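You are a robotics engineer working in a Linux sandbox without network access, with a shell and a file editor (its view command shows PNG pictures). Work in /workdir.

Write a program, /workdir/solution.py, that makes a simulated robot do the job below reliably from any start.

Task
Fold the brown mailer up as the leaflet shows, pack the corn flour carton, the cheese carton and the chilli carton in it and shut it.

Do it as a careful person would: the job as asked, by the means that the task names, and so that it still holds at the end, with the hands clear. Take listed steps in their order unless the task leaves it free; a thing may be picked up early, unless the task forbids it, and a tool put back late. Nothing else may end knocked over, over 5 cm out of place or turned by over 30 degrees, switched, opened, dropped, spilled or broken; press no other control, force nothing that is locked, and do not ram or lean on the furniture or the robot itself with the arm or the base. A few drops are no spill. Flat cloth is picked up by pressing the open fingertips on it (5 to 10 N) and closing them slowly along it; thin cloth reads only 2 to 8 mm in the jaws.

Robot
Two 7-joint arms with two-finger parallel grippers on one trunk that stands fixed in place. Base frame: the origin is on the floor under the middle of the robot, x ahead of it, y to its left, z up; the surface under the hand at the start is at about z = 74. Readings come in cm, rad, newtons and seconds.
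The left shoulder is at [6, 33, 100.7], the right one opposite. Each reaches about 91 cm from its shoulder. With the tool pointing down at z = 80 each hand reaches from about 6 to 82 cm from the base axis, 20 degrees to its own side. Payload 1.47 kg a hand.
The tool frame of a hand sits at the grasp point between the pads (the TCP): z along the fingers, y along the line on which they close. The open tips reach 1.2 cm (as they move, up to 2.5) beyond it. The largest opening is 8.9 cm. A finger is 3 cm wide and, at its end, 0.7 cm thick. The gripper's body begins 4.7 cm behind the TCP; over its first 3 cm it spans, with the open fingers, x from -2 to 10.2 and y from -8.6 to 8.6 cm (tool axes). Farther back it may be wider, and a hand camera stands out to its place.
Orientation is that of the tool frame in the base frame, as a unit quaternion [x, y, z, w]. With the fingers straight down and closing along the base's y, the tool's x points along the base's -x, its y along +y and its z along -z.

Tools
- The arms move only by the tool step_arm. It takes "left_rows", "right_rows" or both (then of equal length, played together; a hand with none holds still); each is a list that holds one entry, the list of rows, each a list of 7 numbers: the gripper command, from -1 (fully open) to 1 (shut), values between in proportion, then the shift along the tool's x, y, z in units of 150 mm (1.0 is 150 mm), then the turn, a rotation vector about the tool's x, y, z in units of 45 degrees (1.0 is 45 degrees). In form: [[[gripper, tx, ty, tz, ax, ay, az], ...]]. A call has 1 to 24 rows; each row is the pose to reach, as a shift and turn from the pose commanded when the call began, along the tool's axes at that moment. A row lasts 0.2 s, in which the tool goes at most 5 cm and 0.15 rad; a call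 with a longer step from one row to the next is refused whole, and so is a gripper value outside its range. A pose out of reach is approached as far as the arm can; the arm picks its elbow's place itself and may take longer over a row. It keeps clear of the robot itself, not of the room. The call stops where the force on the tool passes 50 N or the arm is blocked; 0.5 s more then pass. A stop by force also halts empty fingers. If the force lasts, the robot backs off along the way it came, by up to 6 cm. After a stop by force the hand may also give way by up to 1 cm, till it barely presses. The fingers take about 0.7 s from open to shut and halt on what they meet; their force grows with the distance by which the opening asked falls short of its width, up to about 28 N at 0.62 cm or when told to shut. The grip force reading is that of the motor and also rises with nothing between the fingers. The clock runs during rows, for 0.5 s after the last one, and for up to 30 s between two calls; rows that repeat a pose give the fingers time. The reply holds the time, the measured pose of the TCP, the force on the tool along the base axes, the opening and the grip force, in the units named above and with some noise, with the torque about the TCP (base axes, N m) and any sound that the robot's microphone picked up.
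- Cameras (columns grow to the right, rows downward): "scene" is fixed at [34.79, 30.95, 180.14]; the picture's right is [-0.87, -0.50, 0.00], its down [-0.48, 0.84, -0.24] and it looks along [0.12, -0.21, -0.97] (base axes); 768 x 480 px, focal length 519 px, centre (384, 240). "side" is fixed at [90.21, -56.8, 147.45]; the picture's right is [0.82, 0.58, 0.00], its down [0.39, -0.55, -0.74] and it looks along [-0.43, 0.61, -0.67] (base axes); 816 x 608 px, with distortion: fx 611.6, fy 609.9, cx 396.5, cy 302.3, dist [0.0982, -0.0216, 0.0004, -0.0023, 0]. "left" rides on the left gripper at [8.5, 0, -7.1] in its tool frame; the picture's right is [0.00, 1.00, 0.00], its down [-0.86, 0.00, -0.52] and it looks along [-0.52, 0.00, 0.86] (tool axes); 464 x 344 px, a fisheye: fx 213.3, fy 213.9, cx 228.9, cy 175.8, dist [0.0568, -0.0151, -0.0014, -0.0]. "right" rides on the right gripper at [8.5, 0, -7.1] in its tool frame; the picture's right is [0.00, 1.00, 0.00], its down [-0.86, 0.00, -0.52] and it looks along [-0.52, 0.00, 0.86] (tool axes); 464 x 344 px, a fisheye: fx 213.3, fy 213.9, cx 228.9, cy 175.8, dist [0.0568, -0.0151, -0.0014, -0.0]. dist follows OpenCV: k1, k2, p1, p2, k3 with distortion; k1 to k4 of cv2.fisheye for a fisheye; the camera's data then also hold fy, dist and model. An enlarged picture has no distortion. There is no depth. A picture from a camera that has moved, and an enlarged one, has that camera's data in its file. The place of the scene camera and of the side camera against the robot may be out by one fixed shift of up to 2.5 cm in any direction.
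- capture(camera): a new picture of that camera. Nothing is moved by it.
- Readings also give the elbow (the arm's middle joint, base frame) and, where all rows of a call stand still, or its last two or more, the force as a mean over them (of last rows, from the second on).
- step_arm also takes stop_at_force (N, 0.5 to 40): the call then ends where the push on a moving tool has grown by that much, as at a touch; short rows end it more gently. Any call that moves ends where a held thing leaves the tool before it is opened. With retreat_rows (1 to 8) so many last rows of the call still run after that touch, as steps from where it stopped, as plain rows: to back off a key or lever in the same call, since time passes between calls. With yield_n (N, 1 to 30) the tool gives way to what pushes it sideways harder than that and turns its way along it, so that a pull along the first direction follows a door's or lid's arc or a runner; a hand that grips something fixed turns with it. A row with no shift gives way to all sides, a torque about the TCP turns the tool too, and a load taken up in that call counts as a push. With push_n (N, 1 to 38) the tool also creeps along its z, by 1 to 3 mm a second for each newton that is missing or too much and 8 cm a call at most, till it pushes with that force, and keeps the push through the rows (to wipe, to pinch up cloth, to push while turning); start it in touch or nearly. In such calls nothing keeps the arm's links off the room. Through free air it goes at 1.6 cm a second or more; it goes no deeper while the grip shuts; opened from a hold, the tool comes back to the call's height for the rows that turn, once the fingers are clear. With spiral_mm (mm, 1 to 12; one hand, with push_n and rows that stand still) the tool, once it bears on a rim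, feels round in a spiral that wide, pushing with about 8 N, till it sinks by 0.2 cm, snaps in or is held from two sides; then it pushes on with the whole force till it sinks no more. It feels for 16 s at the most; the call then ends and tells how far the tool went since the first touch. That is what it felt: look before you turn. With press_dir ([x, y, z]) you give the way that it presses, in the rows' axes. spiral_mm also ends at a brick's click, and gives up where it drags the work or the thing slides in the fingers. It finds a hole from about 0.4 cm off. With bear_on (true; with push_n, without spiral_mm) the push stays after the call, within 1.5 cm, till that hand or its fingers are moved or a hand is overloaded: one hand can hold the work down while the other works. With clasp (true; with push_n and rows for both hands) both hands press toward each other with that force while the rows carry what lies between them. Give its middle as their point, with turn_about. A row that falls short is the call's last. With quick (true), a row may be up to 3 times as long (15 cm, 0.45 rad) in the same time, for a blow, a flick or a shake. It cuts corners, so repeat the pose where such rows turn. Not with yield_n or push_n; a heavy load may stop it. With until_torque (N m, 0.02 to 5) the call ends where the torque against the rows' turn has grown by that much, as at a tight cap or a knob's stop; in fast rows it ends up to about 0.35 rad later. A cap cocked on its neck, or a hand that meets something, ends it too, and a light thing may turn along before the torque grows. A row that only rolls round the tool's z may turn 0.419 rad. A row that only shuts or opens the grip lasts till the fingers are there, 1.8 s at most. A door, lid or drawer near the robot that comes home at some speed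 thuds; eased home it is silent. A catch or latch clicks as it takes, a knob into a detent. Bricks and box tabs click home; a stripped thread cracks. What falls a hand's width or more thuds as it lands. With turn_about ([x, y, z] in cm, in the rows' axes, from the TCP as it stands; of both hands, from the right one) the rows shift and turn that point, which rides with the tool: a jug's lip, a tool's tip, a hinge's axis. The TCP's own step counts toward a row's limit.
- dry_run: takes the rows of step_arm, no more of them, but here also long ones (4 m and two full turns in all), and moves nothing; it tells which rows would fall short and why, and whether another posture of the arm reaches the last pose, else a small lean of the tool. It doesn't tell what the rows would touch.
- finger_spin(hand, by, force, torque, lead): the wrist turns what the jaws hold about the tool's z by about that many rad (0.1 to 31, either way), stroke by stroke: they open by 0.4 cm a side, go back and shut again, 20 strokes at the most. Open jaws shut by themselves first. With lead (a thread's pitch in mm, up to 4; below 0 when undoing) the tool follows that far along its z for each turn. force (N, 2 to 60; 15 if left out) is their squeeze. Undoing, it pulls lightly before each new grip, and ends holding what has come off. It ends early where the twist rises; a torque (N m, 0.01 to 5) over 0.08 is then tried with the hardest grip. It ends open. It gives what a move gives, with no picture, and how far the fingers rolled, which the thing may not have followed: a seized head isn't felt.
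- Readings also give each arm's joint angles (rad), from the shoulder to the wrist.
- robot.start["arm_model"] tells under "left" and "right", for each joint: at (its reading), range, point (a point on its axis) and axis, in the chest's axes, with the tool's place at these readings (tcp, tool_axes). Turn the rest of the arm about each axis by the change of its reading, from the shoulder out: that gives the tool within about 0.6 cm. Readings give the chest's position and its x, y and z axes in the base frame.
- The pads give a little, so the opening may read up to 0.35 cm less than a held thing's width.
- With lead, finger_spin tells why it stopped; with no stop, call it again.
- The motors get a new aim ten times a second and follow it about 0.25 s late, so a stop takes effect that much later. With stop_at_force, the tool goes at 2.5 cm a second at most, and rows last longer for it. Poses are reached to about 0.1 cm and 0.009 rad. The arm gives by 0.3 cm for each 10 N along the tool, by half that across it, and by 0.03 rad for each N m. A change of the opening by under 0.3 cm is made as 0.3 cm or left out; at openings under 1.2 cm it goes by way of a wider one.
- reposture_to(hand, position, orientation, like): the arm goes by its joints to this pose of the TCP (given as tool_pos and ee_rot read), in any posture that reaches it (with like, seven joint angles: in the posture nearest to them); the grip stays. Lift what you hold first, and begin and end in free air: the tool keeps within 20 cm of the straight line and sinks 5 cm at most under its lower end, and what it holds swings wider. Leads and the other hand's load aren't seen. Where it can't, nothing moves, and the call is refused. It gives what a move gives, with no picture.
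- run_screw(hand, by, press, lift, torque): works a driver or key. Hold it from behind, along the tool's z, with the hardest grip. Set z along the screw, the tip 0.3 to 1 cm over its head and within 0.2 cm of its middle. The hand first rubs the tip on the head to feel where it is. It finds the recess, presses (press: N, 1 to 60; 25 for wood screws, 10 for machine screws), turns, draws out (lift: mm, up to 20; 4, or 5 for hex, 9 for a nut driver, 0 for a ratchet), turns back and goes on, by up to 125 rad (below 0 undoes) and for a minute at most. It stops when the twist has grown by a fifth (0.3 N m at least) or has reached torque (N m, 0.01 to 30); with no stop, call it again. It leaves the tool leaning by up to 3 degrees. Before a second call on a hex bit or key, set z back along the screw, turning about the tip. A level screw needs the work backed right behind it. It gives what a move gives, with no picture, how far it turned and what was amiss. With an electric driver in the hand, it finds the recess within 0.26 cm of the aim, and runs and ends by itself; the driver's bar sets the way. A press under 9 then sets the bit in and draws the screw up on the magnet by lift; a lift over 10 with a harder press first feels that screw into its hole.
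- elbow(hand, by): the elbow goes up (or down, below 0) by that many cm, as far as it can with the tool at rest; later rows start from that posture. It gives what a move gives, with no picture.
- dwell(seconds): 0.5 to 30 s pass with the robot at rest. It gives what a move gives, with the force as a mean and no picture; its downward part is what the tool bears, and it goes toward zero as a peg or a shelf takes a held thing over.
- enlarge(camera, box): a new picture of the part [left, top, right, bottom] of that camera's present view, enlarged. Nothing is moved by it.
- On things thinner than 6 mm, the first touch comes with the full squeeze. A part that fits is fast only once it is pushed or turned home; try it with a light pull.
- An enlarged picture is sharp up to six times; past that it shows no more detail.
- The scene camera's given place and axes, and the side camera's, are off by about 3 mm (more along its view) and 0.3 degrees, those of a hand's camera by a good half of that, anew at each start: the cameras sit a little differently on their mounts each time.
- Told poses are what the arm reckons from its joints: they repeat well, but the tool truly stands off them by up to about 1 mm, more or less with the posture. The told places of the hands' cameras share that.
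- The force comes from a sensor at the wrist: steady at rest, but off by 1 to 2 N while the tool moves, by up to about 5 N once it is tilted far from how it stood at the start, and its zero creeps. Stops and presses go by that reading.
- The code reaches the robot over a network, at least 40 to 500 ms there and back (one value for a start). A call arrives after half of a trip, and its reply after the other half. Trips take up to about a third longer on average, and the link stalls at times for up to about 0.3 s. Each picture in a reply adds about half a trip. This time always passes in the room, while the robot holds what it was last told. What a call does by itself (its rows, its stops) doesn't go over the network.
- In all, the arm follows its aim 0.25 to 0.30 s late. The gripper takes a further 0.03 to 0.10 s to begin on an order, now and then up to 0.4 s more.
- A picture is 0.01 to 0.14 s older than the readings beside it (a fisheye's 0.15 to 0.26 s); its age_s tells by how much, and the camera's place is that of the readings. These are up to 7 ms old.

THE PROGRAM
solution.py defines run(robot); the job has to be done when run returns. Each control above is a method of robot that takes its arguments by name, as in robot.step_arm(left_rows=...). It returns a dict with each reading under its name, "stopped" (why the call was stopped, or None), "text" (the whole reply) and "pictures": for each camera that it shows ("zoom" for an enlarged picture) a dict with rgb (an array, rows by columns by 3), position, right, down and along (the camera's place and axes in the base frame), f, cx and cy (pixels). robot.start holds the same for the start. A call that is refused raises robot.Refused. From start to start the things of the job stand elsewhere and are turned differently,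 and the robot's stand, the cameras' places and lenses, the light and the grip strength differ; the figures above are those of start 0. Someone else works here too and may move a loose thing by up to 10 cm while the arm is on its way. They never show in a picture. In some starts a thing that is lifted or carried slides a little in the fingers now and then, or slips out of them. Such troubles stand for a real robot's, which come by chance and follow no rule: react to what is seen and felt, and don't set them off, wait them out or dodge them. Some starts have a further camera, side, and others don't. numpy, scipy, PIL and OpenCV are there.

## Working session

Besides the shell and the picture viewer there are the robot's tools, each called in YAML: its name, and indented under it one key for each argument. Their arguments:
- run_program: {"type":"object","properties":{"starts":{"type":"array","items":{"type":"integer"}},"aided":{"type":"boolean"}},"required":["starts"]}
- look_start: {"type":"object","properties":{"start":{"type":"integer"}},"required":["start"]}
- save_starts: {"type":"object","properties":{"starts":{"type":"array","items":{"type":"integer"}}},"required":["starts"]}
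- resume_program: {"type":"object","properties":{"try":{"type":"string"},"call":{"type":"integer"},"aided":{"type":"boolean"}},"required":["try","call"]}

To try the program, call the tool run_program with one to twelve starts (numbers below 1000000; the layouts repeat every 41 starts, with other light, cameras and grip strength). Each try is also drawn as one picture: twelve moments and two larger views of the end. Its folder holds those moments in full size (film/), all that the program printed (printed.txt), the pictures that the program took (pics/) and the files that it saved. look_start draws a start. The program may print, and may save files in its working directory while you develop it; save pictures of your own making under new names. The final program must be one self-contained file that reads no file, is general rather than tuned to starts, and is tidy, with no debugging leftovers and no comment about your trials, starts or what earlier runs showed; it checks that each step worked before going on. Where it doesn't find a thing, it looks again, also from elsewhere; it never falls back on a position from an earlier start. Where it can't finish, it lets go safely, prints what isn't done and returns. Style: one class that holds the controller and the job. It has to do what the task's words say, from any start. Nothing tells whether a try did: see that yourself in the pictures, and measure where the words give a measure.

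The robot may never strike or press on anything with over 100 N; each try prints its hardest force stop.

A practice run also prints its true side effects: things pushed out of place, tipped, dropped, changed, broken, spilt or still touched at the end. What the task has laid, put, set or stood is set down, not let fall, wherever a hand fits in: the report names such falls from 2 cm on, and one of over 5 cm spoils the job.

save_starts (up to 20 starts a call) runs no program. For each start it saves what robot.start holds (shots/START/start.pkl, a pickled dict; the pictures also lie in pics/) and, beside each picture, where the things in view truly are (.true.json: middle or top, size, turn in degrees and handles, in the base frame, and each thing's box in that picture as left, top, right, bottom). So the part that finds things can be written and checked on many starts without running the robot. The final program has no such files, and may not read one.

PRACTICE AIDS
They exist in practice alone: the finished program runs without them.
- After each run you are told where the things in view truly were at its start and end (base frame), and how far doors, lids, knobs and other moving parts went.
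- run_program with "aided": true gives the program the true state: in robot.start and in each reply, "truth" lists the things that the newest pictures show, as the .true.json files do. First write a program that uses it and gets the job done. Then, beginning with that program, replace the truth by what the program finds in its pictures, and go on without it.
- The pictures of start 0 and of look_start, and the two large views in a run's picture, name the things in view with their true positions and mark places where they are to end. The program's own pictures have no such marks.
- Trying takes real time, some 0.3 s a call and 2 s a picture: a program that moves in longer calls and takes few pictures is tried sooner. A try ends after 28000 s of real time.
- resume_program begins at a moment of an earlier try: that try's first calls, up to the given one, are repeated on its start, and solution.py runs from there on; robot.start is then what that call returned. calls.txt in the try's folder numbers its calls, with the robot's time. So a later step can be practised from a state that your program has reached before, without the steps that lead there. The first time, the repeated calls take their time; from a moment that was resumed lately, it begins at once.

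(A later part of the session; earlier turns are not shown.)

View /tmp/m.png

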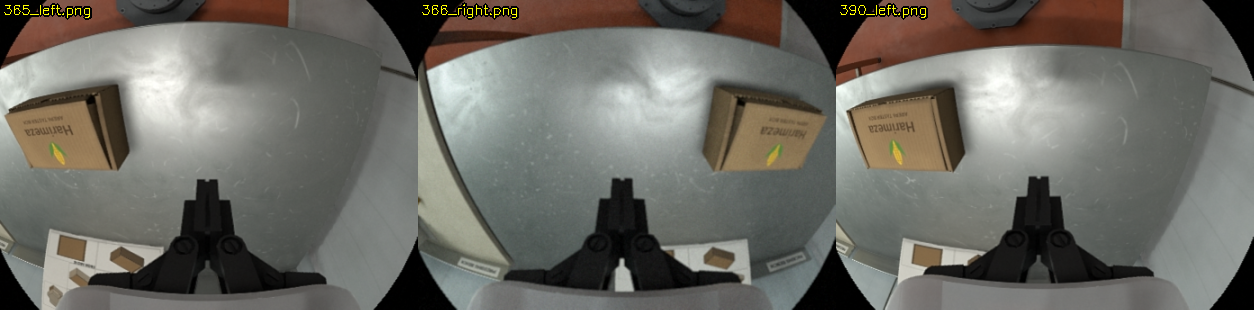

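```bash
cd /workdir && ls && wc -l src/*.py && cat src/a_head.py src/b_motion.py
```

```text
b.py
bak
boxview.py
cam.py
cstat.py
dev.py
e1.py
e2.py
e3.py
e4.py
k2.py
kin.py
lib.py
mk.sh
mont.py
ortho.py
pics
runs
shots
show.sh
sm.py
solution.py
src
st1.py
st2.py
st3.py
st4.py
start0
tb.py
tv1.py
v
x1.py
x2.py
   89 src/a_head.py
  148 src/b_motion.py
  178 src/c_vision.py
  703 src/d_job.py
    2 src/z_run.py
 1120 total
"""Folds a roll-end mailer from its flat blank, packs three cartons in it and shuts it.

Lengths are in cm and angles in degrees. The mailer's frame has its origin under the middle of the
base panel, X to the right and Y toward the lid. Each hand works in that frame as seen from its own
side (mirrored for the left hand), so one routine serves both sides. A hand's place is that of its
shut fingertips.
"""
import math
import re

import cv2
import numpy as np
from scipy.spatial.transform import Rotation

X, Y, Z = np.eye(3)


def vec(*parts):
    return np.array(parts, float)


def rot(axis, degrees):
    return Rotation.from_rotvec(np.asarray(axis, float) * math.radians(degrees)).as_matrix()


def ramp(at, places, values):
    return float(np.interp(at, places, values))


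def wrap(degrees, period=360):
    return (degrees + period / 2) % period - period / 2


class MailerPacker:
    HANDS = ('left', 'right')
    SIDE = {'left': -1, 'right': 1}
    OTHER = {'left': 'right', 'right': 'left'}

    # The gripper, and its two upright attitudes in the mailer's frame.
    TIP = 2.5
    OPEN = 8.9
    ACROSS = np.column_stack([-Y, -X, -Z])  # camera toward the robot, jaws close along X
    ALONG = np.column_stack([-X, Y, -Z])  # camera inward, jaws close along Y
    POSTURE = [1.25, -0.6, -0.85, 2.25, -0.45, 1.3, -2.55]  # elbow up and a little outward

    # The blank: each panel's parent, a point and the axis of its crease, and its outline.
    # Outlines of the middle panels are right halves; the side panels come once for each side.
    HALF_CARD = 0.15
    MIDDLE_PANELS = {
        'base': (None, (0, 0), X, [(10.82, -6.4), (10.82, 6.4)]),
        'front': ('base', (0, -6.4), -X, [(10.55, -12.85), (10.55, -6.4)]),
        'back': ('base', (0, 6.4), X, [(10.55, 6.4), (10.55, 12.92)]),
        'lid': ('back', (0, 12.92), X, [(9.68, 12.92), (9.68, 25.35)]),
        'tuck': ('lid', (0, 25.35), X, [(9.1, 25.35), (9.1, 28.85), (8.8, 30), (8, 30.85), (6.8, 31.15)]),
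    }
    SIDE_PANELS = {
        'front ear': ('front', 10.5, [(10.5, -6.65), (16.45, -6.65), (16.45, -11), (14.1, -12.4), (10.5, -12.65)]),
        'back ear': ('back', 10.5, [(10.5, 6.65), (16.45, 6.65), (16.45, 11), (14.1, 12.4), (10.5, 12.65)]),
        'outer': ('base', 10.82, [(10.82, -6.52), (17.33, -6.52), (17.33, 6.52), (10.82, 6.52)]),
        'top': ('outer', 17.33, [(17.33, -6.1), (18.01, -6.1), (18.01, 6.1), (17.33, 6.1)]),
        'inner': ('top', 18.01, [(18.01, -6.1), (24.35, -5.8), (24.35, 5.8), (18.01, 6.1)]),
        'wing': ('lid', 9.68, [(9.68, 13.15), (11.5, 13.7), (13.35, 15.5), (15.15, 18.3), (15.15, 22.7), (9.68, 24.65)]),
    }

    BLANK_MIDDLE = vec(0, 7.7, 0)  # the centre of the smallest circle round the blank

    OFF_MIDDLE = 0.8  # a carton is gripped toward one end, to keep the hand off the open lid
    CARTONS = {'corn flour': (10, 5, 2), 'cheese': (8.5, 4.5, 1.8), 'chilli': (7, 4, 1.8)}
    # Hue and its tolerance in the log-chroma plane, and the strength that counts as none and as full.
    COLOURS = {'card': (54, 15, 0.03, 0.26), 'corn flour': (82, 16, 0.2, 0.5),
               'cheese': (226, 28, 0.05, 0.25), 'chilli': (0, 15, 0.08, 0.35)}

    def __init__(self, robot):
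        self.robot = robot
        self.reading = robot.start
        self.tcp, self.axes, self.jaws, self.grey = {}, {}, {}, {}
        for hand in self.HANDS:
            self.sync(hand)
            self.jaws[hand] = self.reading[hand + '_width']
        self.panels = self.cut_blank()
        self.angles = dict.fromkeys(self.panels, 0.0)
        self.loose = {}
        self.table = 74.0
        self.edge = None
        self.pose = None
        self.cartons = {}
        self.views = []
        self.clicks = 0

    # ---------------------------------------------------------------- moving

    def sync(self, hand):
        self.tcp[hand] = np.array(self.reading[hand + '_tool_pos'], float)
        self.axes[hand] = Rotation.from_quat(self.reading[hand + '_ee_rot']).as_matrix()

    def tip(self, hand):
        return self.tcp[hand] + self.TIP * self.axes[hand][:, 2]

    def width(self, hand):
        return self.reading[hand + '_width']

    @staticmethod
    def complete(way):
        """A waypoint is a place, or (place, attitude, opening) with None for what stays as it is."""
        return (*way, None, None)[:3] if isinstance(way, tuple) else (way, None, None)

    def interpolate(self, ways, speed):
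        """Each hand's poses, a row apart, through waypoints that the hands pass together.

        Below the height of the box's walls, a hand sinks by at most a centimetre a row.
        """
        poses = {hand: [(self.tip(hand), self.axes[hand], self.jaws[hand])] for hand in ways}
        for stage in zip(*ways.values()):
            legs, count = {}, 1
            for hand, way in zip(ways, stage):
                now = poses[hand][-1]
                goal = [old if new is None else new for old, new in zip(now, self.complete(way))]
                turn = Rotation.from_matrix(now[1].T @ goal[1]).as_rotvec()
                legs[hand] = now, goal[0] - now[0], turn, goal[2] - now[2]
                count = max(count, np.linalg.norm(legs[hand][1]) / (0.2 * speed), np.linalg.norm(turn) / 0.13)
            share = 0
            while share < 1 - 1e-6:
                gentle = [(max(now[0][2] + share * shift[2] - self.table - 8, 0) + 1) / -shift[2]
                          for now, shift, _, _ in legs.values() if shift[2] < 0]
                share += min(1 - share, 1 / math.ceil(count - 1e-6), *gentle)
                for hand, ((place, axes, opening), shift, turn, widen) in legs.items():
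                    poses[hand].append((place + share * shift, axes @ Rotation.from_rotvec(share * turn).as_matrix(),
                                        opening + share * widen))
        return {hand: path[1:] for hand, path in poses.items()}

    def row(self, hand, place, axes, opening):
        shift = self.axes[hand].T @ (place - self.TIP * axes[:, 2] - self.tcp[hand]) / 15
        turn = Rotation.from_matrix(self.axes[hand].T @ axes).as_rotvec() / (math.pi / 4)
        return [float(v) for v in (np.clip(1 - 2 * opening / self.OPEN, -1, 1), *shift, *turn)]

    def play(self, ways, speed=20, hold=0, **options):
        """Moves the hands through waypoints in the base frame. Returns whether a touch ended the move."""
        paths = {hand: path + path[-1:] * hold for hand, path in self.interpolate(ways, speed).items()}
        while any(paths.values()):
            rows = {hand + '_rows': [[self.row(hand, *pose) for pose in path[:24]]] for hand, path in paths.items()}
            self.reading = self.robot.step_arm(**rows, **options)
            self.clicks += self.reading['text'].count('click')
            stop = self.reading['stopped']
            done = re.search(r'row (\d+)', stop or '')
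            done = max(1, int(done.group(1))) if done else 24
            for hand, path in paths.items():
                place, self.axes[hand], self.jaws[hand] = path[:done][-1]
                self.tcp[hand] = place - self.TIP * self.axes[hand][:, 2]
                give = 0.3 + 0.05 * np.linalg.norm(self.reading[hand + '_force'])
                if stop or 'push_n' in options or np.linalg.norm(self.tcp[hand] - self.reading[hand + '_tool_pos']) > give:
                    self.sync(hand)
            if stop and 'held thing' not in stop:
                if 'stop_at_force' in options:
                    return True
                raise RuntimeError(stop)
            rest = {hand: path[done:] or path[-1:] * bool(stop) for hand, path in paths.items()}
            paths = self.interpolate(rest, 21)
        return False

    def frame(self, hand):
        return rot(Z, self.pose[2]) * (self.SIDE[hand], 1, 1)

    def move(self, hand, *ways, **options):
        """As play, for one hand in its own view of the mailer's frame."""
        frame, origin = self.frame(hand), vec(*self.pose[:2], self.table)
        return self.play({hand: [(None if place is None else origin + frame @ place,
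                                  None if axes is None else frame @ axes * (1, self.SIDE[hand], 1), opening)
                                 for place, axes, opening in map(self.complete, ways)]}, **options)

    def at(self, hand):
        return self.frame(hand).T @ (self.tip(hand) - (*self.pose[:2], self.table))

    def attitude(self, hand):
        return self.frame(hand).T @ self.axes[hand] * (1, self.SIDE[hand], 1)

    def force(self, hand):
        return self.frame(hand).T @ self.reading[hand + '_force']

    def shift(self, hand, *steps, **options):
        """Moves on from where the hand truly is, by one step after another."""
        self.sync(hand)
        return self.move(hand, *(self.at(hand) + np.cumsum(steps, 0)), **options)

    def set_jaws(self, hand, *openings, hold=3):
        self.play({hand: [(None, None, opening) for opening in openings]}, hold=hold)

    def press(self, hand, force, hold, *ways, **options):
        """Presses straight down with this force, through the waypoints if there are any."""
        down = [float(v) for v in -self.axes[hand][2]]
        self.move(hand, *(ways or [None]), hold=hold, push_n=force, press_dir=down, **options)

    def stand_by(self, hand):
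        """Takes the hand beside the mailer, where its camera overlooks it, and the arm to its usual posture."""
        post = vec(26, -3, 22), self.ACROSS, 0
        self.move(hand, post, hold=1)
        if self.untwist(hand):
            self.move(hand, post, hold=1)
        elif self.drift(hand)[:3].max() > 0.45:
            self.reposture(hand, self.tcp[hand], self.axes[hand])

    def drift(self, hand):
        return abs(vec(*self.reading[hand + '_joint angles']) - self.POSTURE)

    def reposture(self, hand, tcp, axes):
        try:
            self.reading = self.robot.reposture_to(hand=hand, position=tcp.tolist(), like=self.POSTURE,
                                                   orientation=Rotation.from_matrix(axes).as_quat().tolist())
        except self.robot.Refused:
            return
        self.sync(hand)

    def untwist(self, hand):
        """Unwinds an arm whose joints have strayed far; the tool swings wide then, so it goes high up first."""
        if self.drift(hand).max() < 1.3:
            return False
        high = vec(38, -30 * self.SIDE[hand], self.table + 41)
        self.play({hand: [high]})
        self.reposture(hand, high - 6 * Z, self.upright(hand))
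        return True

    def shortening(self, opening):
        """How far the fingertips draw back from their shut place at this opening."""
        return 5.46 - 5.48 * math.sqrt(1 - ((opening / 2 - 4.45) / 5.48 + 0.64) ** 2)

    def far_pad(self, opening, depth, aside=0.0):
        """A point on the pad of the finger at +y, this far back from its end, in the tool's axes."""
        return vec(aside, opening / 2, -self.shortening(opening) - depth)

    def bear_on(self, hand, x, y, axes, opening, force=22):
        """Sets the fingertips on the card and leaves them pressing it down."""
        half = opening / 2 + 0.65
        lowest = min((axes @ vec(a, b, -self.shortening(opening)))[2] for a in (-1.5, 1.5) for b in (-half, half))
        self.move(hand, (vec(x, y, 13), axes, opening), vec(x, y, 0.8 - lowest))
        self.press(hand, force, 10, bear_on=True)
        if self.force(hand)[2] < force / 2 or self.at(hand)[2] + lowest > 1:
            raise RuntimeError('the mailer could not be held down')
```

```bash
cd /workdir && cat src/c_vision.py
```

```text
    # ---------------------------------------------------------------- shapes

    @staticmethod
    def dense(corners):
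        """An outline with a point about every centimetre."""
        corners = np.asarray(corners, float)
        return np.concatenate([np.linspace(a, b, max(1, round(np.linalg.norm(b - a))), endpoint=False)
                               for a, b in zip(corners, np.roll(corners, -1, 0))])

    @staticmethod
    def grid(xs, ys, z):
        return np.stack(np.meshgrid(xs, ys, [z], indexing='ij'), -1)[:, :, 0]

    def cut_blank(self):
        panels = {}
        for name, (parent, crease, axis, half) in self.MIDDLE_PANELS.items():
            panels[name] = (parent, crease, axis, half + [(-x, y) for x, y in half[::-1]])
        for hand, side in self.SIDE.items():
            for name, (parent, crease, outline) in self.SIDE_PANELS.items():
                parent = parent if parent in self.MIDDLE_PANELS else f'{hand} {parent}'
                panels[f'{hand} {name}'] = (parent, (side * crease, 0), -side * Y, [(side * x, y) for x, y in outline])
        return {name: (parent, vec(*crease, 0), axis, self.dense([(x, y, 0) for x, y in outline]))
                for name, (parent, crease, axis, outline) in panels.items()}

    def mailer_faces(self, angles):
        """For each panel, the outlines of its two faces in the mailer's frame."""
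        frames, faces = {None: (np.eye(3), self.HALF_CARD * Z)}, {}
        for name, (parent, crease, axis, outline) in self.panels.items():
            turn, shift = frames[parent]
            own = turn @ rot(axis, angles[name])
            frames[name] = own, shift + (turn - own) @ crease
            faces[name] = np.stack([(outline + k * self.HALF_CARD * Z) @ own.T + frames[name][1] for k in (-1, 1)])
        return faces

    def carton_faces(self, name):
        length, width, height = self.CARTONS[name]
        foot = vec((1, 1, 0), (-1, 1, 0), (-1, -1, 0), (1, -1, 0)) * (length / 2, width / 2, 0)
        sides = [[a, b, b + height * Z, a + height * Z] for a, b in zip(foot, np.roll(foot, 1, 0))]
        return {k: np.stack([self.dense(corners)] * 2) for k, corners in enumerate([foot + height * Z] + sides)}

    def placed(self, points, pose):
        return points @ rot(Z, pose[2]).T + (pose[0], pose[1], self.table)

    # ---------------------------------------------------------------- seeing

    def view(self, hand):
        """A new picture from the hand's camera, with each pixel's hue and colour strength."""
        view = dict(self.robot.capture(camera=hand)['pictures'][hand])
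        rgb = cv2.GaussianBlur(view['rgb'].astype(np.float32), (0, 0), 0.7)
        log = np.log(rgb + 6)
        chroma = log[..., :2] - log[..., 1:]
        view['lit'] = rgb.max(2) > 42
        view['lit'][int(0.88 * len(rgb)):] = False
        if hand not in self.grey:
            grey = vec(-0.03, 0.04)
            for radius in (0.18, 0.12, 0.08, 0.06):
                grey = np.median(chroma[view['lit'] & (np.linalg.norm(chroma - grey, axis=2) < radius)], 0)
            self.grey[hand] = grey
        a, b = np.moveaxis(chroma - self.grey[hand], 2, 0)
        view['hue'], view['strength'] = np.degrees(np.arctan2(b, a)), np.hypot(a, b)
        return view

    def tint(self, view, colour):
        """How much of the colour each pixel has, from 0 to 1."""
        hue, spread, low, high = self.COLOURS[colour]
        near = np.clip((spread + 3 - abs(wrap(view['hue'] - hue))) / 6, 0, 1)
        return np.float32(near * np.clip((view['strength'] - low) / (high - low), 0, 1) * view['lit'])

    @staticmethod
    def project(view, points):
        rays = (points - view['position']) @ np.column_stack([view['right'], view['down'], view['along']])
        radius = np.hypot(rays[..., 0], rays[..., 1]) + 1e-9
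        angle = np.minimum(np.arctan2(radius, rays[..., 2]), 1.6)
        scale = angle * np.polyval([*view['dist'][::-1], 1], angle * angle) / radius
        return rays[..., :2] * scale[..., None] * (view['f'], view['fy']) + (view['cx'], view['cy'])

    @staticmethod
    def sample(image, pixels):
        flat = np.float32(pixels).reshape(-1, pixels.shape[-2], 2)
        return cv2.remap(np.float32(image), flat, None, cv2.INTER_LINEAR).reshape(pixels.shape[:-1])

    def silhouette(self, view, faces, pose):
        mask = np.zeros(view['lit'].shape, np.uint8)
        for face in faces.values():
            for outline in self.project(view, self.placed(face, pose)):
                cv2.fillPoly(mask, [np.int32(outline * 8)], 1, shift=3)
        return mask

    def search(self, faces, colour, views, guess, spans, steps):
        """The pose within spans of the guess at which the shape best covers the colour."""
        rims = [face.mean(0) for face in faces.values()]
        inner = np.concatenate([rim.mean(0) + k * (rim - rim.mean(0)) for rim in rims for k in (0.5, 0.85)])
        plan = np.zeros((160, 160), np.uint8)
        for rim in rims:
            cv2.fillPoly(plan, [np.int32(rim[:, :2] * 2 + 80.5)], 1)
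        ring = np.argwhere(cv2.dilate(plan, np.ones((13, 13))) > cv2.dilate(plan, np.ones((7, 7))))
        outer = np.column_stack([(ring[:, ::-1] - 80) / 2, np.zeros(len(ring))])
        inner, outer = (points[np.linspace(0, len(points) - 1, 70).astype(int)] for points in (inner, outer))
        xs, ys, yaws = (at + np.arange(-span, span + 1e-6, step) for at, span, step in zip(guess, spans, steps))
        shifts = self.grid(xs, ys, 0).reshape(-1, 1, 3)
        scores = np.zeros((len(yaws), len(shifts)))
        for view in views:
            hidden = self.sample(self.silhouette(view, faces, guess), self.project(view, self.placed(outer, guess)))
            weights = np.concatenate([np.ones(len(inner)), hidden - 1]) / len(inner)
            tint = self.tint(view, colour)
            for k, yaw in enumerate(yaws):
                points = self.placed(np.concatenate([inner, outer]), (0, 0, yaw)) + shifts
                scores[k] += self.sample(tint, self.project(view, points)) @ weights
        k, at = np.unravel_index(scores.argmax(), scores.shape)
        return vec(*shifts[at, 0, :2], yaws[k]), scores.max()

    def match_rim(self, view, tint, faces, pose, reach):
        """Points of the shape's silhouette: their indices, normals, offsets to the seen rim and its clarity."""
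        mask = self.silhouette(view, faces, pose)
        outlines = [self.project(view, self.placed(face, pose)) for face in faces.values()]
        pixels = np.concatenate(outlines, 1)
        along = np.concatenate([np.roll(o[0], -1, 0) - np.roll(o[0], 1, 0) for o in outlines])
        normals = along[:, ::-1] * (1, -1) / (np.linalg.norm(along, axis=1, keepdims=True) + 1e-9)
        normals = np.concatenate([normals, -normals])
        index = np.tile(np.arange(len(along)), 2)
        layer = (pixels[:, index] * normals).sum(2).argmax(0)
        pixels = pixels[layer, index]
        covered = self.sample(mask, pixels[:, None] + normals[:, None] * vec(-3, 2, 5)[:, None])
        steps = np.arange(-reach - 4, reach + 5)
        lines = pixels[:, None] + normals[:, None] * steps[:, None]
        lit = self.sample(view['lit'], lines)
        keep = (covered[:, 0] > 0.5) & (covered[:, 1:].max(1) < 0.2) & (lit[:, reach + 1:reach + 8].min(1) > 0.9)
        if not keep.any():
            return np.zeros(0, int), np.zeros(0, int), np.zeros((0, 2)), np.zeros(0), np.zeros(0)
        drop = cv2.filter2D(self.sample(tint, lines[keep]), -1, vec(1, 1, 1, 0, -1, -1, -1)[None] / 3)
        drop *= cv2.erode(lit[keep], np.ones((1, 7)))
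        best = 4 + (drop * np.exp(-0.3 * (steps / reach) ** 2))[:, 4:-4].argmax(1)
        before, clarity, after = (drop[np.arange(len(best)), best + k] for k in (-1, 0, 1))
        offset = steps[best] + np.clip((after - before) / (2 * (2 * clarity - before - after) + 1e-6), -1, 1)
        return layer[keep], index[keep], normals[keep], offset, clarity

    def fit(self, build, start, doubt, colour, views, reaches=(14, 9, 6, 4, 3)):
        """Fits a shape's silhouette to the pictures.

        The first three values are its pose and build() makes its faces from the others. Returns the
        values and the share of the silhouette in view that lies on a rim of the colour.
        """
        def points(values):
            return self.placed(np.concatenate(list(build(values[3:]).values()), 1), values)

        values, doubt = np.array(start, float), np.asarray(doubt, float)
        tints = [self.tint(view, colour) for view in views]
        for reach in reaches:
            trials = np.stack([points(values + 0.1 * step) for step in [0 * values, *np.eye(len(values))]])
            slopes, offsets, clear = [], [], []
            for view, tint in zip(views, tints):
                layer, index, normals, offset, clarity = self.match_rim(view, tint, build(values[3:]), values, reach)
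                across = (self.project(view, trials[:, layer, index]) * normals).sum(2)
                slopes.append((across[1:] - across[0]).T / 0.1)
                offsets.append(offset)
                clear.append(clarity > 0.35)
            slopes, offsets, clear = (np.concatenate(part) for part in (slopes, offsets, clear))
            change = np.zeros(len(values))
            for _ in range(6):
                weights = clear / (1 + ((offsets - slopes @ change) / max(1, reach / 3)) ** 2)
                normal = slopes.T @ (slopes * weights[:, None]) / 4 + np.diag(doubt ** -2)
                change = np.linalg.solve(normal, slopes.T @ (offsets * weights) / 4 + (start - values) / doubt ** 2)
            values += change
        on_rim = clear & (abs(offsets - slopes @ change) < 2)
        return values, on_rim.sum() / max(len(on_rim), 20)

    def find_edge(self, views):
        """How far ahead the table begins."""
        xs = np.arange(14, 56, 0.25)
        grid = self.grid(xs, np.arange(-44, 45, 2.0), self.table)
        rise = np.zeros(len(xs) - 8)
        for view in views:
            pixels = self.project(view, grid)
            top = self.sample(np.maximum(view['lit'] & (view['strength'] < 0.13), self.tint(view, 'card')), pixels)
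            seen = self.sample(view['lit'], pixels) > 0.9
            rise += ((top[8:] - top[:-8]) * seen[8:] * seen[:-8]).sum(1)
        return xs[4 + np.convolve(rise, np.ones(7), 'same').argmax()]
```

```bash
cd /workdir && sed -n 1,360p src/d_job.py
```

```text
    # ---------------------------------------------------------------- finding the things

    def upright(self, hand, inward=0.0):
        """Fingers down in the base frame, the camera turned inward from the robot's side."""
        return rot(Z, -self.SIDE[hand] * inward) @ np.diag([-1.0, 1, -1])

    def overview(self, x, y):
        self.play({hand: [(vec(x, -side * y, self.table + 27), self.upright(hand), 0)]
                   for hand, side in self.SIDE.items()}, hold=1)
        return [self.view(hand) for hand in self.HANDS]

    def survey(self):
        for hand in self.HANDS:
            self.untwist(hand)
        views = []
        for x, y in ((35, 22), (50, 34), (45, 14)):
            views += self.overview(x, y)
            self.edge = self.edge or self.find_edge(views)
            faces = self.mailer_faces(self.angles)
            guess, _ = self.search(faces, 'card', views, (self.edge + 18, 4, 0), (20, 28, 180), (2, 2, 6))
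            self.pose, share = self.fit(lambda _: faces, guess, (3, 3, 8), 'card', views)
            if all([share > 0.6] + [self.find_carton(name, views) for name in self.CARTONS]):
                return
        raise RuntimeError('the mailer and the three cartons were not all found')

    def find_carton(self, name, views, near=None, span=14):
        faces = self.carton_faces(name)
        guess, spans = ((self.edge + 28, 2, 0), (26, 58, 80)) if near is None else ((*near[:2], 0), (span, span, 80))
        guess, score = self.search(faces, name, views, guess, spans, (2, 2, 20))
        pose, share = max((self.fit(lambda _: faces, guess + (0, 0, turn), (3, 3, 20), name, views, (8, 6, 4, 3))
                           for turn in (0, 45, 90, 135)), key=lambda found: found[1])
        found = score > 0.2 and share > 0.45
        if found:
            self.cartons[name] = pose
        return found

    def locate(self, *hands):
        """Looks at the mailer and updates its pose and the angles of the panels that are free to swing."""
        def build(values):
            return self.mailer_faces({**self.angles, **dict(zip(self.loose, values))})

        def fit_from(pose):
            return self.fit(build, [*pose, *(self.angles[name] for name in self.loose)],
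                            [2, 2, 6, *self.loose.values()], 'card', views, (20, 14, 14, 9, 6, 4, 3))

        views = self.views = [self.view(hand) for hand in hands]
        values, share = fit_from(self.pose)
        if share < 0.65:
            guess, _ = self.search(self.mailer_faces(self.angles), 'card', views, self.pose, (14, 14, 42), (2, 2, 6))
            values, share = max((values, share), fit_from(guess), key=lambda found: found[1])
        if share < 0.4:
            raise RuntimeError('the mailer was lost from sight')
        self.pose = values[:3]
        self.angles.update(zip(self.loose, values[3:]))

    def shows_instead(self, angles):
        """Whether the last look shows card where it would only be if panels had these angles."""
        found = []
        for view in self.views:
            feared, hoped = (self.silhouette(view, self.mailer_faces({**self.angles, **change}), self.pose)
                             for change in (angles, {}))
            telling = (cv2.erode(feared, np.ones((3, 3))) > cv2.dilate(hoped, np.ones((7, 7)))) & view['lit']
            found.extend(self.tint(view, 'card')[telling])
        return len(found) > 30 and np.mean(found) > 0.5

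    def expect(self, angles, doubt=None):
        """Notes the angles that panels should now have; with a doubt, the next looks measure them."""
        self.angles.update(angles)
        for name in angles:
            self.loose.pop(name, None)
            if doubt:
                self.loose[name] = doubt

    # ---------------------------------------------------------------- cartons

    def pick(self, name):
        """Grips the carton across its width, a little off its middle. Returns the hand."""
        width = self.CARTONS[name][1]
        for _ in range(5):
            before = self.cartons[name]
            hand = 'left' if before[1] > self.pose[1] else 'right'
            place, axes = self.grasp_pose(hand, name)
            self.play({hand: [(place + 14 * Z, axes, width + 3)]}, hold=1)
            if not self.find_carton(name, [self.view(hand)], before):
                self.stand_by(hand)
                if not self.find_carton(name, [self.view(either) for either in self.HANDS]):
                    self.find_carton(name, self.overview(self.edge + 22, 34))
                continue
            place, turned = self.grasp_pose(hand, name)
            if np.linalg.norm((self.cartons[name] - before)[:2]) > 3:
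                continue
            self.play({hand: [(place + 9 * Z, turned), place + 2.5 * Z]})
            if not self.play({hand: [place]}, stop_at_force=5):
                self.set_jaws(hand, width + 0.6, hold=1)
                self.set_jaws(hand, width - 0.3, hold=4)
                if self.holds(hand, name):
                    return hand
                self.set_jaws(hand, width + 3)
            self.play({hand: [place + 14 * Z]})
        raise RuntimeError(f'the {name} carton could not be picked up')

    def grasp_pose(self, hand, name):
        x, y, yaw = self.cartons[name]
        axes = self.upright(hand, (15 - self.SIDE[hand] * yaw) % 180 - 15)
        return vec(x, y, self.table + 0.6) + self.OFF_MIDDLE * axes[:, 0], axes

    def holds(self, hand, name):
        return self.width(hand) > self.CARTONS[name][1] - 0.2 and self.reading[hand + '_gripper_force'] > 4

    def blank_goal(self):
        """Where the flat blank is worked on: within reach, with its front wall on the table."""
        x = max(self.edge + 11.3, min(self.edge + 15.5, 47.5))
        return vec(x, ramp(x, (51, 56), (-3, -9)), -90)

    def parking_cost(self, name, places):
        """Grows as a carton at these places would lie in the way of the folding or out of easy reach."""
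        goal = self.blank_goal()
        rim = np.concatenate([face[0, ::2] for face in self.mailer_faces(self.angles).values()])
        slide = self.placed(self.BLANK_MIDDLE, goal) - self.placed(self.BLANK_MIDDLE, self.pose)
        swept = np.concatenate([self.placed(rim, self.pose) + k * slide for k in np.linspace(0, 1, 5)])[:, :2]
        others = np.array([pose[:2] for other, pose in self.cartons.items() if other != name])
        to_blank, to_others = (np.linalg.norm(places[:, None] - things, axis=2).min(1) for things in (swept, others))
        reach = np.hypot(places[:, 0] - 6, abs(places[:, 1]) - 33)
        lacks = (36 - abs(places[:, 1] - goal[1]), 8 - to_blank, 12 - to_others, reach - 64, 27 - reach)
        return np.maximum(lacks, 0).sum(0)

    def clear_table(self):
        """Puts the cartons that lie in the way of the folding aside."""
        for name in sorted(self.CARTONS, key=lambda name: -abs(self.cartons[name][1])):
            for _ in range(4):
                here = self.cartons[name][:2]
                ys = np.arange(32, 50 if here[1] > self.pose[1] else 45) * np.sign(here[1] - self.pose[1])
                places = self.grid(np.arange(self.edge + 8, self.edge + 38, 2), ys, 0).reshape(-1, 3)[:, :2]
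                costs = self.parking_cost(name, places)
                if self.parking_cost(name, here[None])[0] < costs.min() + 1:
                    break
                self.park(name, places[(costs + 0.02 * np.linalg.norm(places - here, axis=1)).argmin()])

    def park(self, name, where):
        hand = self.pick(name)
        axes = self.upright(hand, 20)
        place = vec(*where, self.table + 0.6) + self.OFF_MIDDLE * axes[:, 0]
        self.play({hand: [self.tip(hand) + 3.2 * Z, (place + 3.2 * Z, axes), place + 1.2 * Z]}, speed=14)
        if self.holds(hand, name):
            self.play({hand: [place - 0.1 * Z]}, stop_at_force=3)
            self.cartons[name] = vec(*where, -self.SIDE[hand] * 20)
        self.set_jaws(hand, self.CARTONS[name][1] + 3)
        self.play({hand: [place + 18 * Z]}, hold=1)
        view = self.view(hand)
        self.find_carton(name, [view], where) or self.find_carton(name, [view])

    def pack(self, name, across):
        """Lays the carton in the box, this far to the right of its middle."""
        for _ in range(4):
            hand = self.pick(name)
            holder, goal = self.OTHER[hand], self.SIDE[hand] * across
            self.shift(hand, 3.2 * Z)
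            self.steady_box(holder)
            self.lay_in(hand, name, np.clip(goal, -2.3, 2.3))
            now = self.find_in_box(hand, name)
            for _ in range(2):
                if now is not None and abs(goal) > 2.3 and (goal - now) * np.sign(goal) > 0.8:
                    self.slide_aside(hand, now, goal, self.CARTONS[name][1])
                    now = self.find_in_box(hand, name)
            self.shift(holder, vec(4, 0, 8))
            for either in self.HANDS:
                self.stand_by(either)
            if now is not None:
                return
        raise RuntimeError(f'the {name} carton could not be laid in the box')

    def steady_box(self, hand):
        """Rests the fingertips on this hand's side wall."""
        for _ in range(3):
            self.locate(hand)
            self.move(hand, (vec(15, -1.5, 13), rot(Y, 45) @ self.ACROSS, 0), vec(10.05, -1.5, 8))
            self.press(hand, 7, 6)
            if abs(self.at(hand)[2] - 7.1) < 0.6:
                return
            self.shift(hand, vec(4, 0, 8))
            self.stand_by(hand)
        raise RuntimeError('the box could not be steadied')

    def lay_in(self, hand, name, x):
        """Carries the carton low over the table, lifts it over the wall and lowers it until it bears."""
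        width, over = self.CARTONS[name][1], vec(x, -0.6, 8.4)
        self.move(hand, (vec(21, -0.6, 3.8), self.ACROSS), speed=14)
        if self.holds(hand, name):
            self.move(hand, vec(17, -0.6, 8.4), over, speed=14)
        if self.holds(hand, name):
            self.move(hand, over - 6.4 * Z, stop_at_force=5)
            self.press(hand, 4, 10)
            if self.at(hand)[2] > 1.9 and self.holds(hand, name):
                self.move(hand, over, vec(17, -0.6, 8.4), vec(24, -0.6, 2.5), speed=14)
                self.press(hand, 4, 8)
        self.cartons[name] = vec(*self.tip(hand)[:2], self.pose[2] + 90)
        self.set_jaws(hand, width + 0.8)

    def find_in_box(self, hand, name):
        """Where the carton lies across the box, or None if it is not in it."""
        length, width, height = self.CARTONS[name]
        self.move(hand, self.at(hand) * (1, 0, 0) + vec(0, -1.2, 13), (None, None, 0), hold=2)
        view = self.view(hand)
        xs = np.arange(-10, 10.1, 0.25)
        floor = self.grid(xs * self.SIDE[hand], np.arange(-5.5, 6.1, 0.25), height + 0.3)
        cover = self.sample(self.tint(view, name), self.project(view, self.placed(floor, self.pose))).sum(1)
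        area = np.convolve(cover, np.ones(int(4 * width) + 1), 'same') / 16
        return xs[area.argmax()] if area.max() > 0.3 * length * width else None

    def slide_aside(self, hand, now, goal, width):
        """Pushes the carton toward a side wall with the back of a finger."""
        way = np.sign(goal)
        behind = np.clip(now - way * (width / 2 + 2), -6, 6)
        self.move(hand, vec(behind, -0.2, 9), vec(behind, -0.2, 3))
        if not self.move(hand, vec(behind, -0.2, 1.3), stop_at_force=5):
            self.move(hand, vec(goal - way * (width / 2 + 1), -0.2, 1.3), speed=6)
        self.shift(hand, vec(-0.5 * way, -0.5, 3))

    # ---------------------------------------------------------------- sliding the blank

    def slide_blank(self, goal):
        """Slides and turns the blank on the table under both hands' fingertips, stroke by stroke."""
        for _ in range(12):
            self.locate(*self.HANDS)
            turn = wrap(goal[2] - self.pose[2])
            travel = self.placed(self.BLANK_MIDDLE, goal) - self.placed(self.BLANK_MIDDLE, self.pose)
            if abs(turn) < 3 and np.linalg.norm(travel) < 1.2:
                return
            turn = 0 if abs(turn) > 40 and np.linalg.norm(travel) > 6 else np.clip(1.1 * turn, -44, 44)
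            pivot, middle = self.placed(1.5 * Y, self.pose), self.placed(self.BLANK_MIDDLE, self.pose)
            starts = {hand: (pivot - rot(Z, -turn / 2) @ Y * 11 * side, rot(Z, -turn / 2) @ self.upright(hand, 24))
                      for hand, side in self.SIDE.items()}
            self.play({hand: [(place + 16 * Z, axes, self.OPEN), place - 0.3 * Z] for hand, (place, axes) in starts.items()})
            self.play({hand: [None] for hand in self.HANDS}, hold=6, push_n=10)
            self.play({hand: [(middle + rot(Z, k * turn) @ (self.tip(hand) - middle) + 1.1 * k * travel,
                               rot(Z, k * turn) @ self.axes[hand]) for k in np.linspace(0.25, 1, 4)]
                       for hand in self.HANDS}, speed=6, hold=1, push_n=10)
            turned = middle + rot(Z, 0.9 * turn) @ (self.placed(0 * Y, self.pose) - middle) + travel
            self.pose = vec(*turned[:2], self.pose[2] + 0.9 * turn)
            self.play({hand: [self.tip(hand) + 10 * Z,
                              (vec(max(self.pose[0], 38), self.pose[1] - 22 * side, self.table + 22), self.upright(hand), 0)]
                       for hand, side in self.SIDE.items()}, hold=1)
        raise RuntimeError('the blank could not be slid into place')

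    # ---------------------------------------------------------------- front and back wall

    def hold_base(self, hand, x, opening):
        self.bear_on(hand, x, 0.5, rot(X, 5) @ self.ACROSS, opening)

    def hold_flap(self, hand):
        self.bear_on(hand, 20.5, 0, rot(Y, 35) @ self.ALONG, self.OPEN)

    def let_up(self, hand):
        self.shift(hand, vec(0, -1, 13))
        self.stand_by(hand)

    def raise_lid(self, hand):
        """Leaves the hand pinching its wing of the lid, with the lid and the back wall upright."""
        holder = self.OTHER[hand]
        for squeeze in (7.2, 8, 8.5, 9):
            self.hold_base(holder, 2, self.OPEN)
            self.stand_by(hand)
            self.locate(hand)
            if self.peel(hand, squeeze) and self.scoop_lid(hand):
                self.expect({'back': 90, 'lid': 0}, 4)
                return
            self.shift(hand, vec(4, 0, 8))
            self.stand_by(hand)
            self.let_up(holder)
            self.expect({'back': 6}, 8)
            self.locate(*self.HANDS)
        raise RuntimeError('the lid could not be lifted off the table')

    def peel(self, hand, squeeze):
        """Lifts the lid by friction on its wing's far edge, so that the back crease takes a first set."""
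        slant = rot(Z, -19.5)
        outward, axes = slant @ Y, slant @ rot(Z, 2) @ rot(X, -3.5) @ self.ALONG
        pad = axes @ self.far_pad(self.OPEN, 0.2, 1.35)
        edge = vec(12.4, 23.7, 0) - 1.35 * slant @ X
        self.move(hand, (edge + 1.2 * outward + 8 * Z - pad, axes, self.OPEN), edge + 1.2 * outward + Z - pad, hold=3)
        free = self.force(hand)
        self.move(hand, edge + 1.2 * outward - 0.5 * Z - pad, speed=1, stop_at_force=2)
        edge[2] = (self.at(hand) + pad)[2] - 0.02
        gap, push = 0.8, 0
        while push < squeeze:
            gap -= 0.2 if push < 2 else 0.12
            if gap < -1.4:
                return False
            self.move(hand, edge + gap * outward - pad, hold=3)
            push = (self.force(hand) - free) @ outward
        crease = vec(0, 6.4, edge[2])
        arm = edge + gap * outward - crease
        for last in range(8, 49, 8):
            tighten = np.clip((squeeze - push) / 15 + (0.12 if last < 30 else -0.1), 0, 0.15)
            self.move(hand, *[crease + rot(X, last - 8 + 8 * k) @ (arm - k * tighten * Y) - pad
                              for k in (0.25, 0.5, 0.75, 1)], hold=3)
            arm = arm - tighten * Y
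            push = (self.force(hand) - free) @ rot(X, last) @ outward
            if push < 1.5:
                break
        self.shift(hand, vec(0, 2, 2))
        return last == 48

    def scoop_lid(self, hand):
        """Gets a finger under the lifted wing, swings the lid upright and pinches the wing."""
        def pose(angle, radius, opening=self.OPEN):
            late = ramp(angle, (25, 75), (0, 1))
            axes = rot(Z, 17 * (1 - late)) @ rot(Y, 45 * late) @ self.ALONG
            contact = vec(11.8 + 2.4 * late, 6.4, 0.15) + rot(X, angle) @ Y * (radius - 1.3 * late)
            return contact - axes @ self.far_pad(opening, 2.7 + 0.7 * late, 1.5 * (1 - late)), axes, opening

        place, axes, _ = pose(11, 19)
        self.move(hand, (place + 6 * Z, axes), place, hold=3)
        free = self.force(hand)
        for radius in np.arange(18.2, 16, -0.2):
            self.move(hand, pose(11, radius), hold=3)
            if (self.force(hand) - free)[1] > 2.5:
                break
        else:
            return False
        self.move(hand, *[pose(a, radius) for a in (14, 17, 20, *range(25, 91, 5))], speed=12, hold=1)
        self.move(hand, *[pose(90, radius, opening) for opening in (7, 5, 3, 1.5, 0)], hold=4)
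        return self.pinches_card(hand)

    def pinches_card(self, hand):
        return 0.12 < self.width(hand) < 0.7

    def start_front_crease(self, hand):
        """Holds the front wall down and lifts the rest of the blank by the pinched wing."""
        holder = self.OTHER[hand]
        self.let_up(holder)
        self.locate(holder)
        self.bear_on(holder, 4, -9.4, self.ACROSS, self.OPEN, 20)
        start = self.at(hand)
        arc = [start + 12.6 * (rot(X, a) @ Y - Y) for a in range(0, 69, 4)]
        self.move(hand, *arc[1:], *arc[:7:-1], speed=12, hold=1)
        self.shift(holder, vec(1, -3, 6), vec(12, 0, 12))
        self.move(hand, *arc[6::-2], speed=8, hold=1)
        self.stand_by(holder)
        self.expect({'front': 32}, 10)
        self.locate(holder)
        self.hold_base(holder, 5, 0)
        self.set_jaws(hand, 3, hold=1)
        self.shift(hand, vec(7, 0, 7))
        self.stand_by(hand)
        self.expect({'back': 39}, 10)
        self.locate(hand)
        if min(self.angles['front'], self.angles['back']) < 15:
            raise RuntimeError('the front and back crease took no set')

    def fold_front(self, hand):
        """Folds the front wall far over the base, so that it springs back to nearly upright."""
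        def pose(angle, gap=0.0):
            axes = rot(X, ramp(angle, (30, 100), (12, 0))) @ self.ACROSS
            radius = ramp(angle, (30, 70, 100, 130), (6.3, 6, 4.8, 5.4)) + gap
            contact = vec(7.3, -6.4, 0.15) + rot(-X, angle) @ vec(0, -radius, -0.15)
            return contact - axes @ vec(-1.55, 0, -ramp(angle, (30, 70, 95), (2.2, 1.5, 0))), axes

        if self.pose[0] < 43:
            self.let_up(self.OTHER[hand])
```

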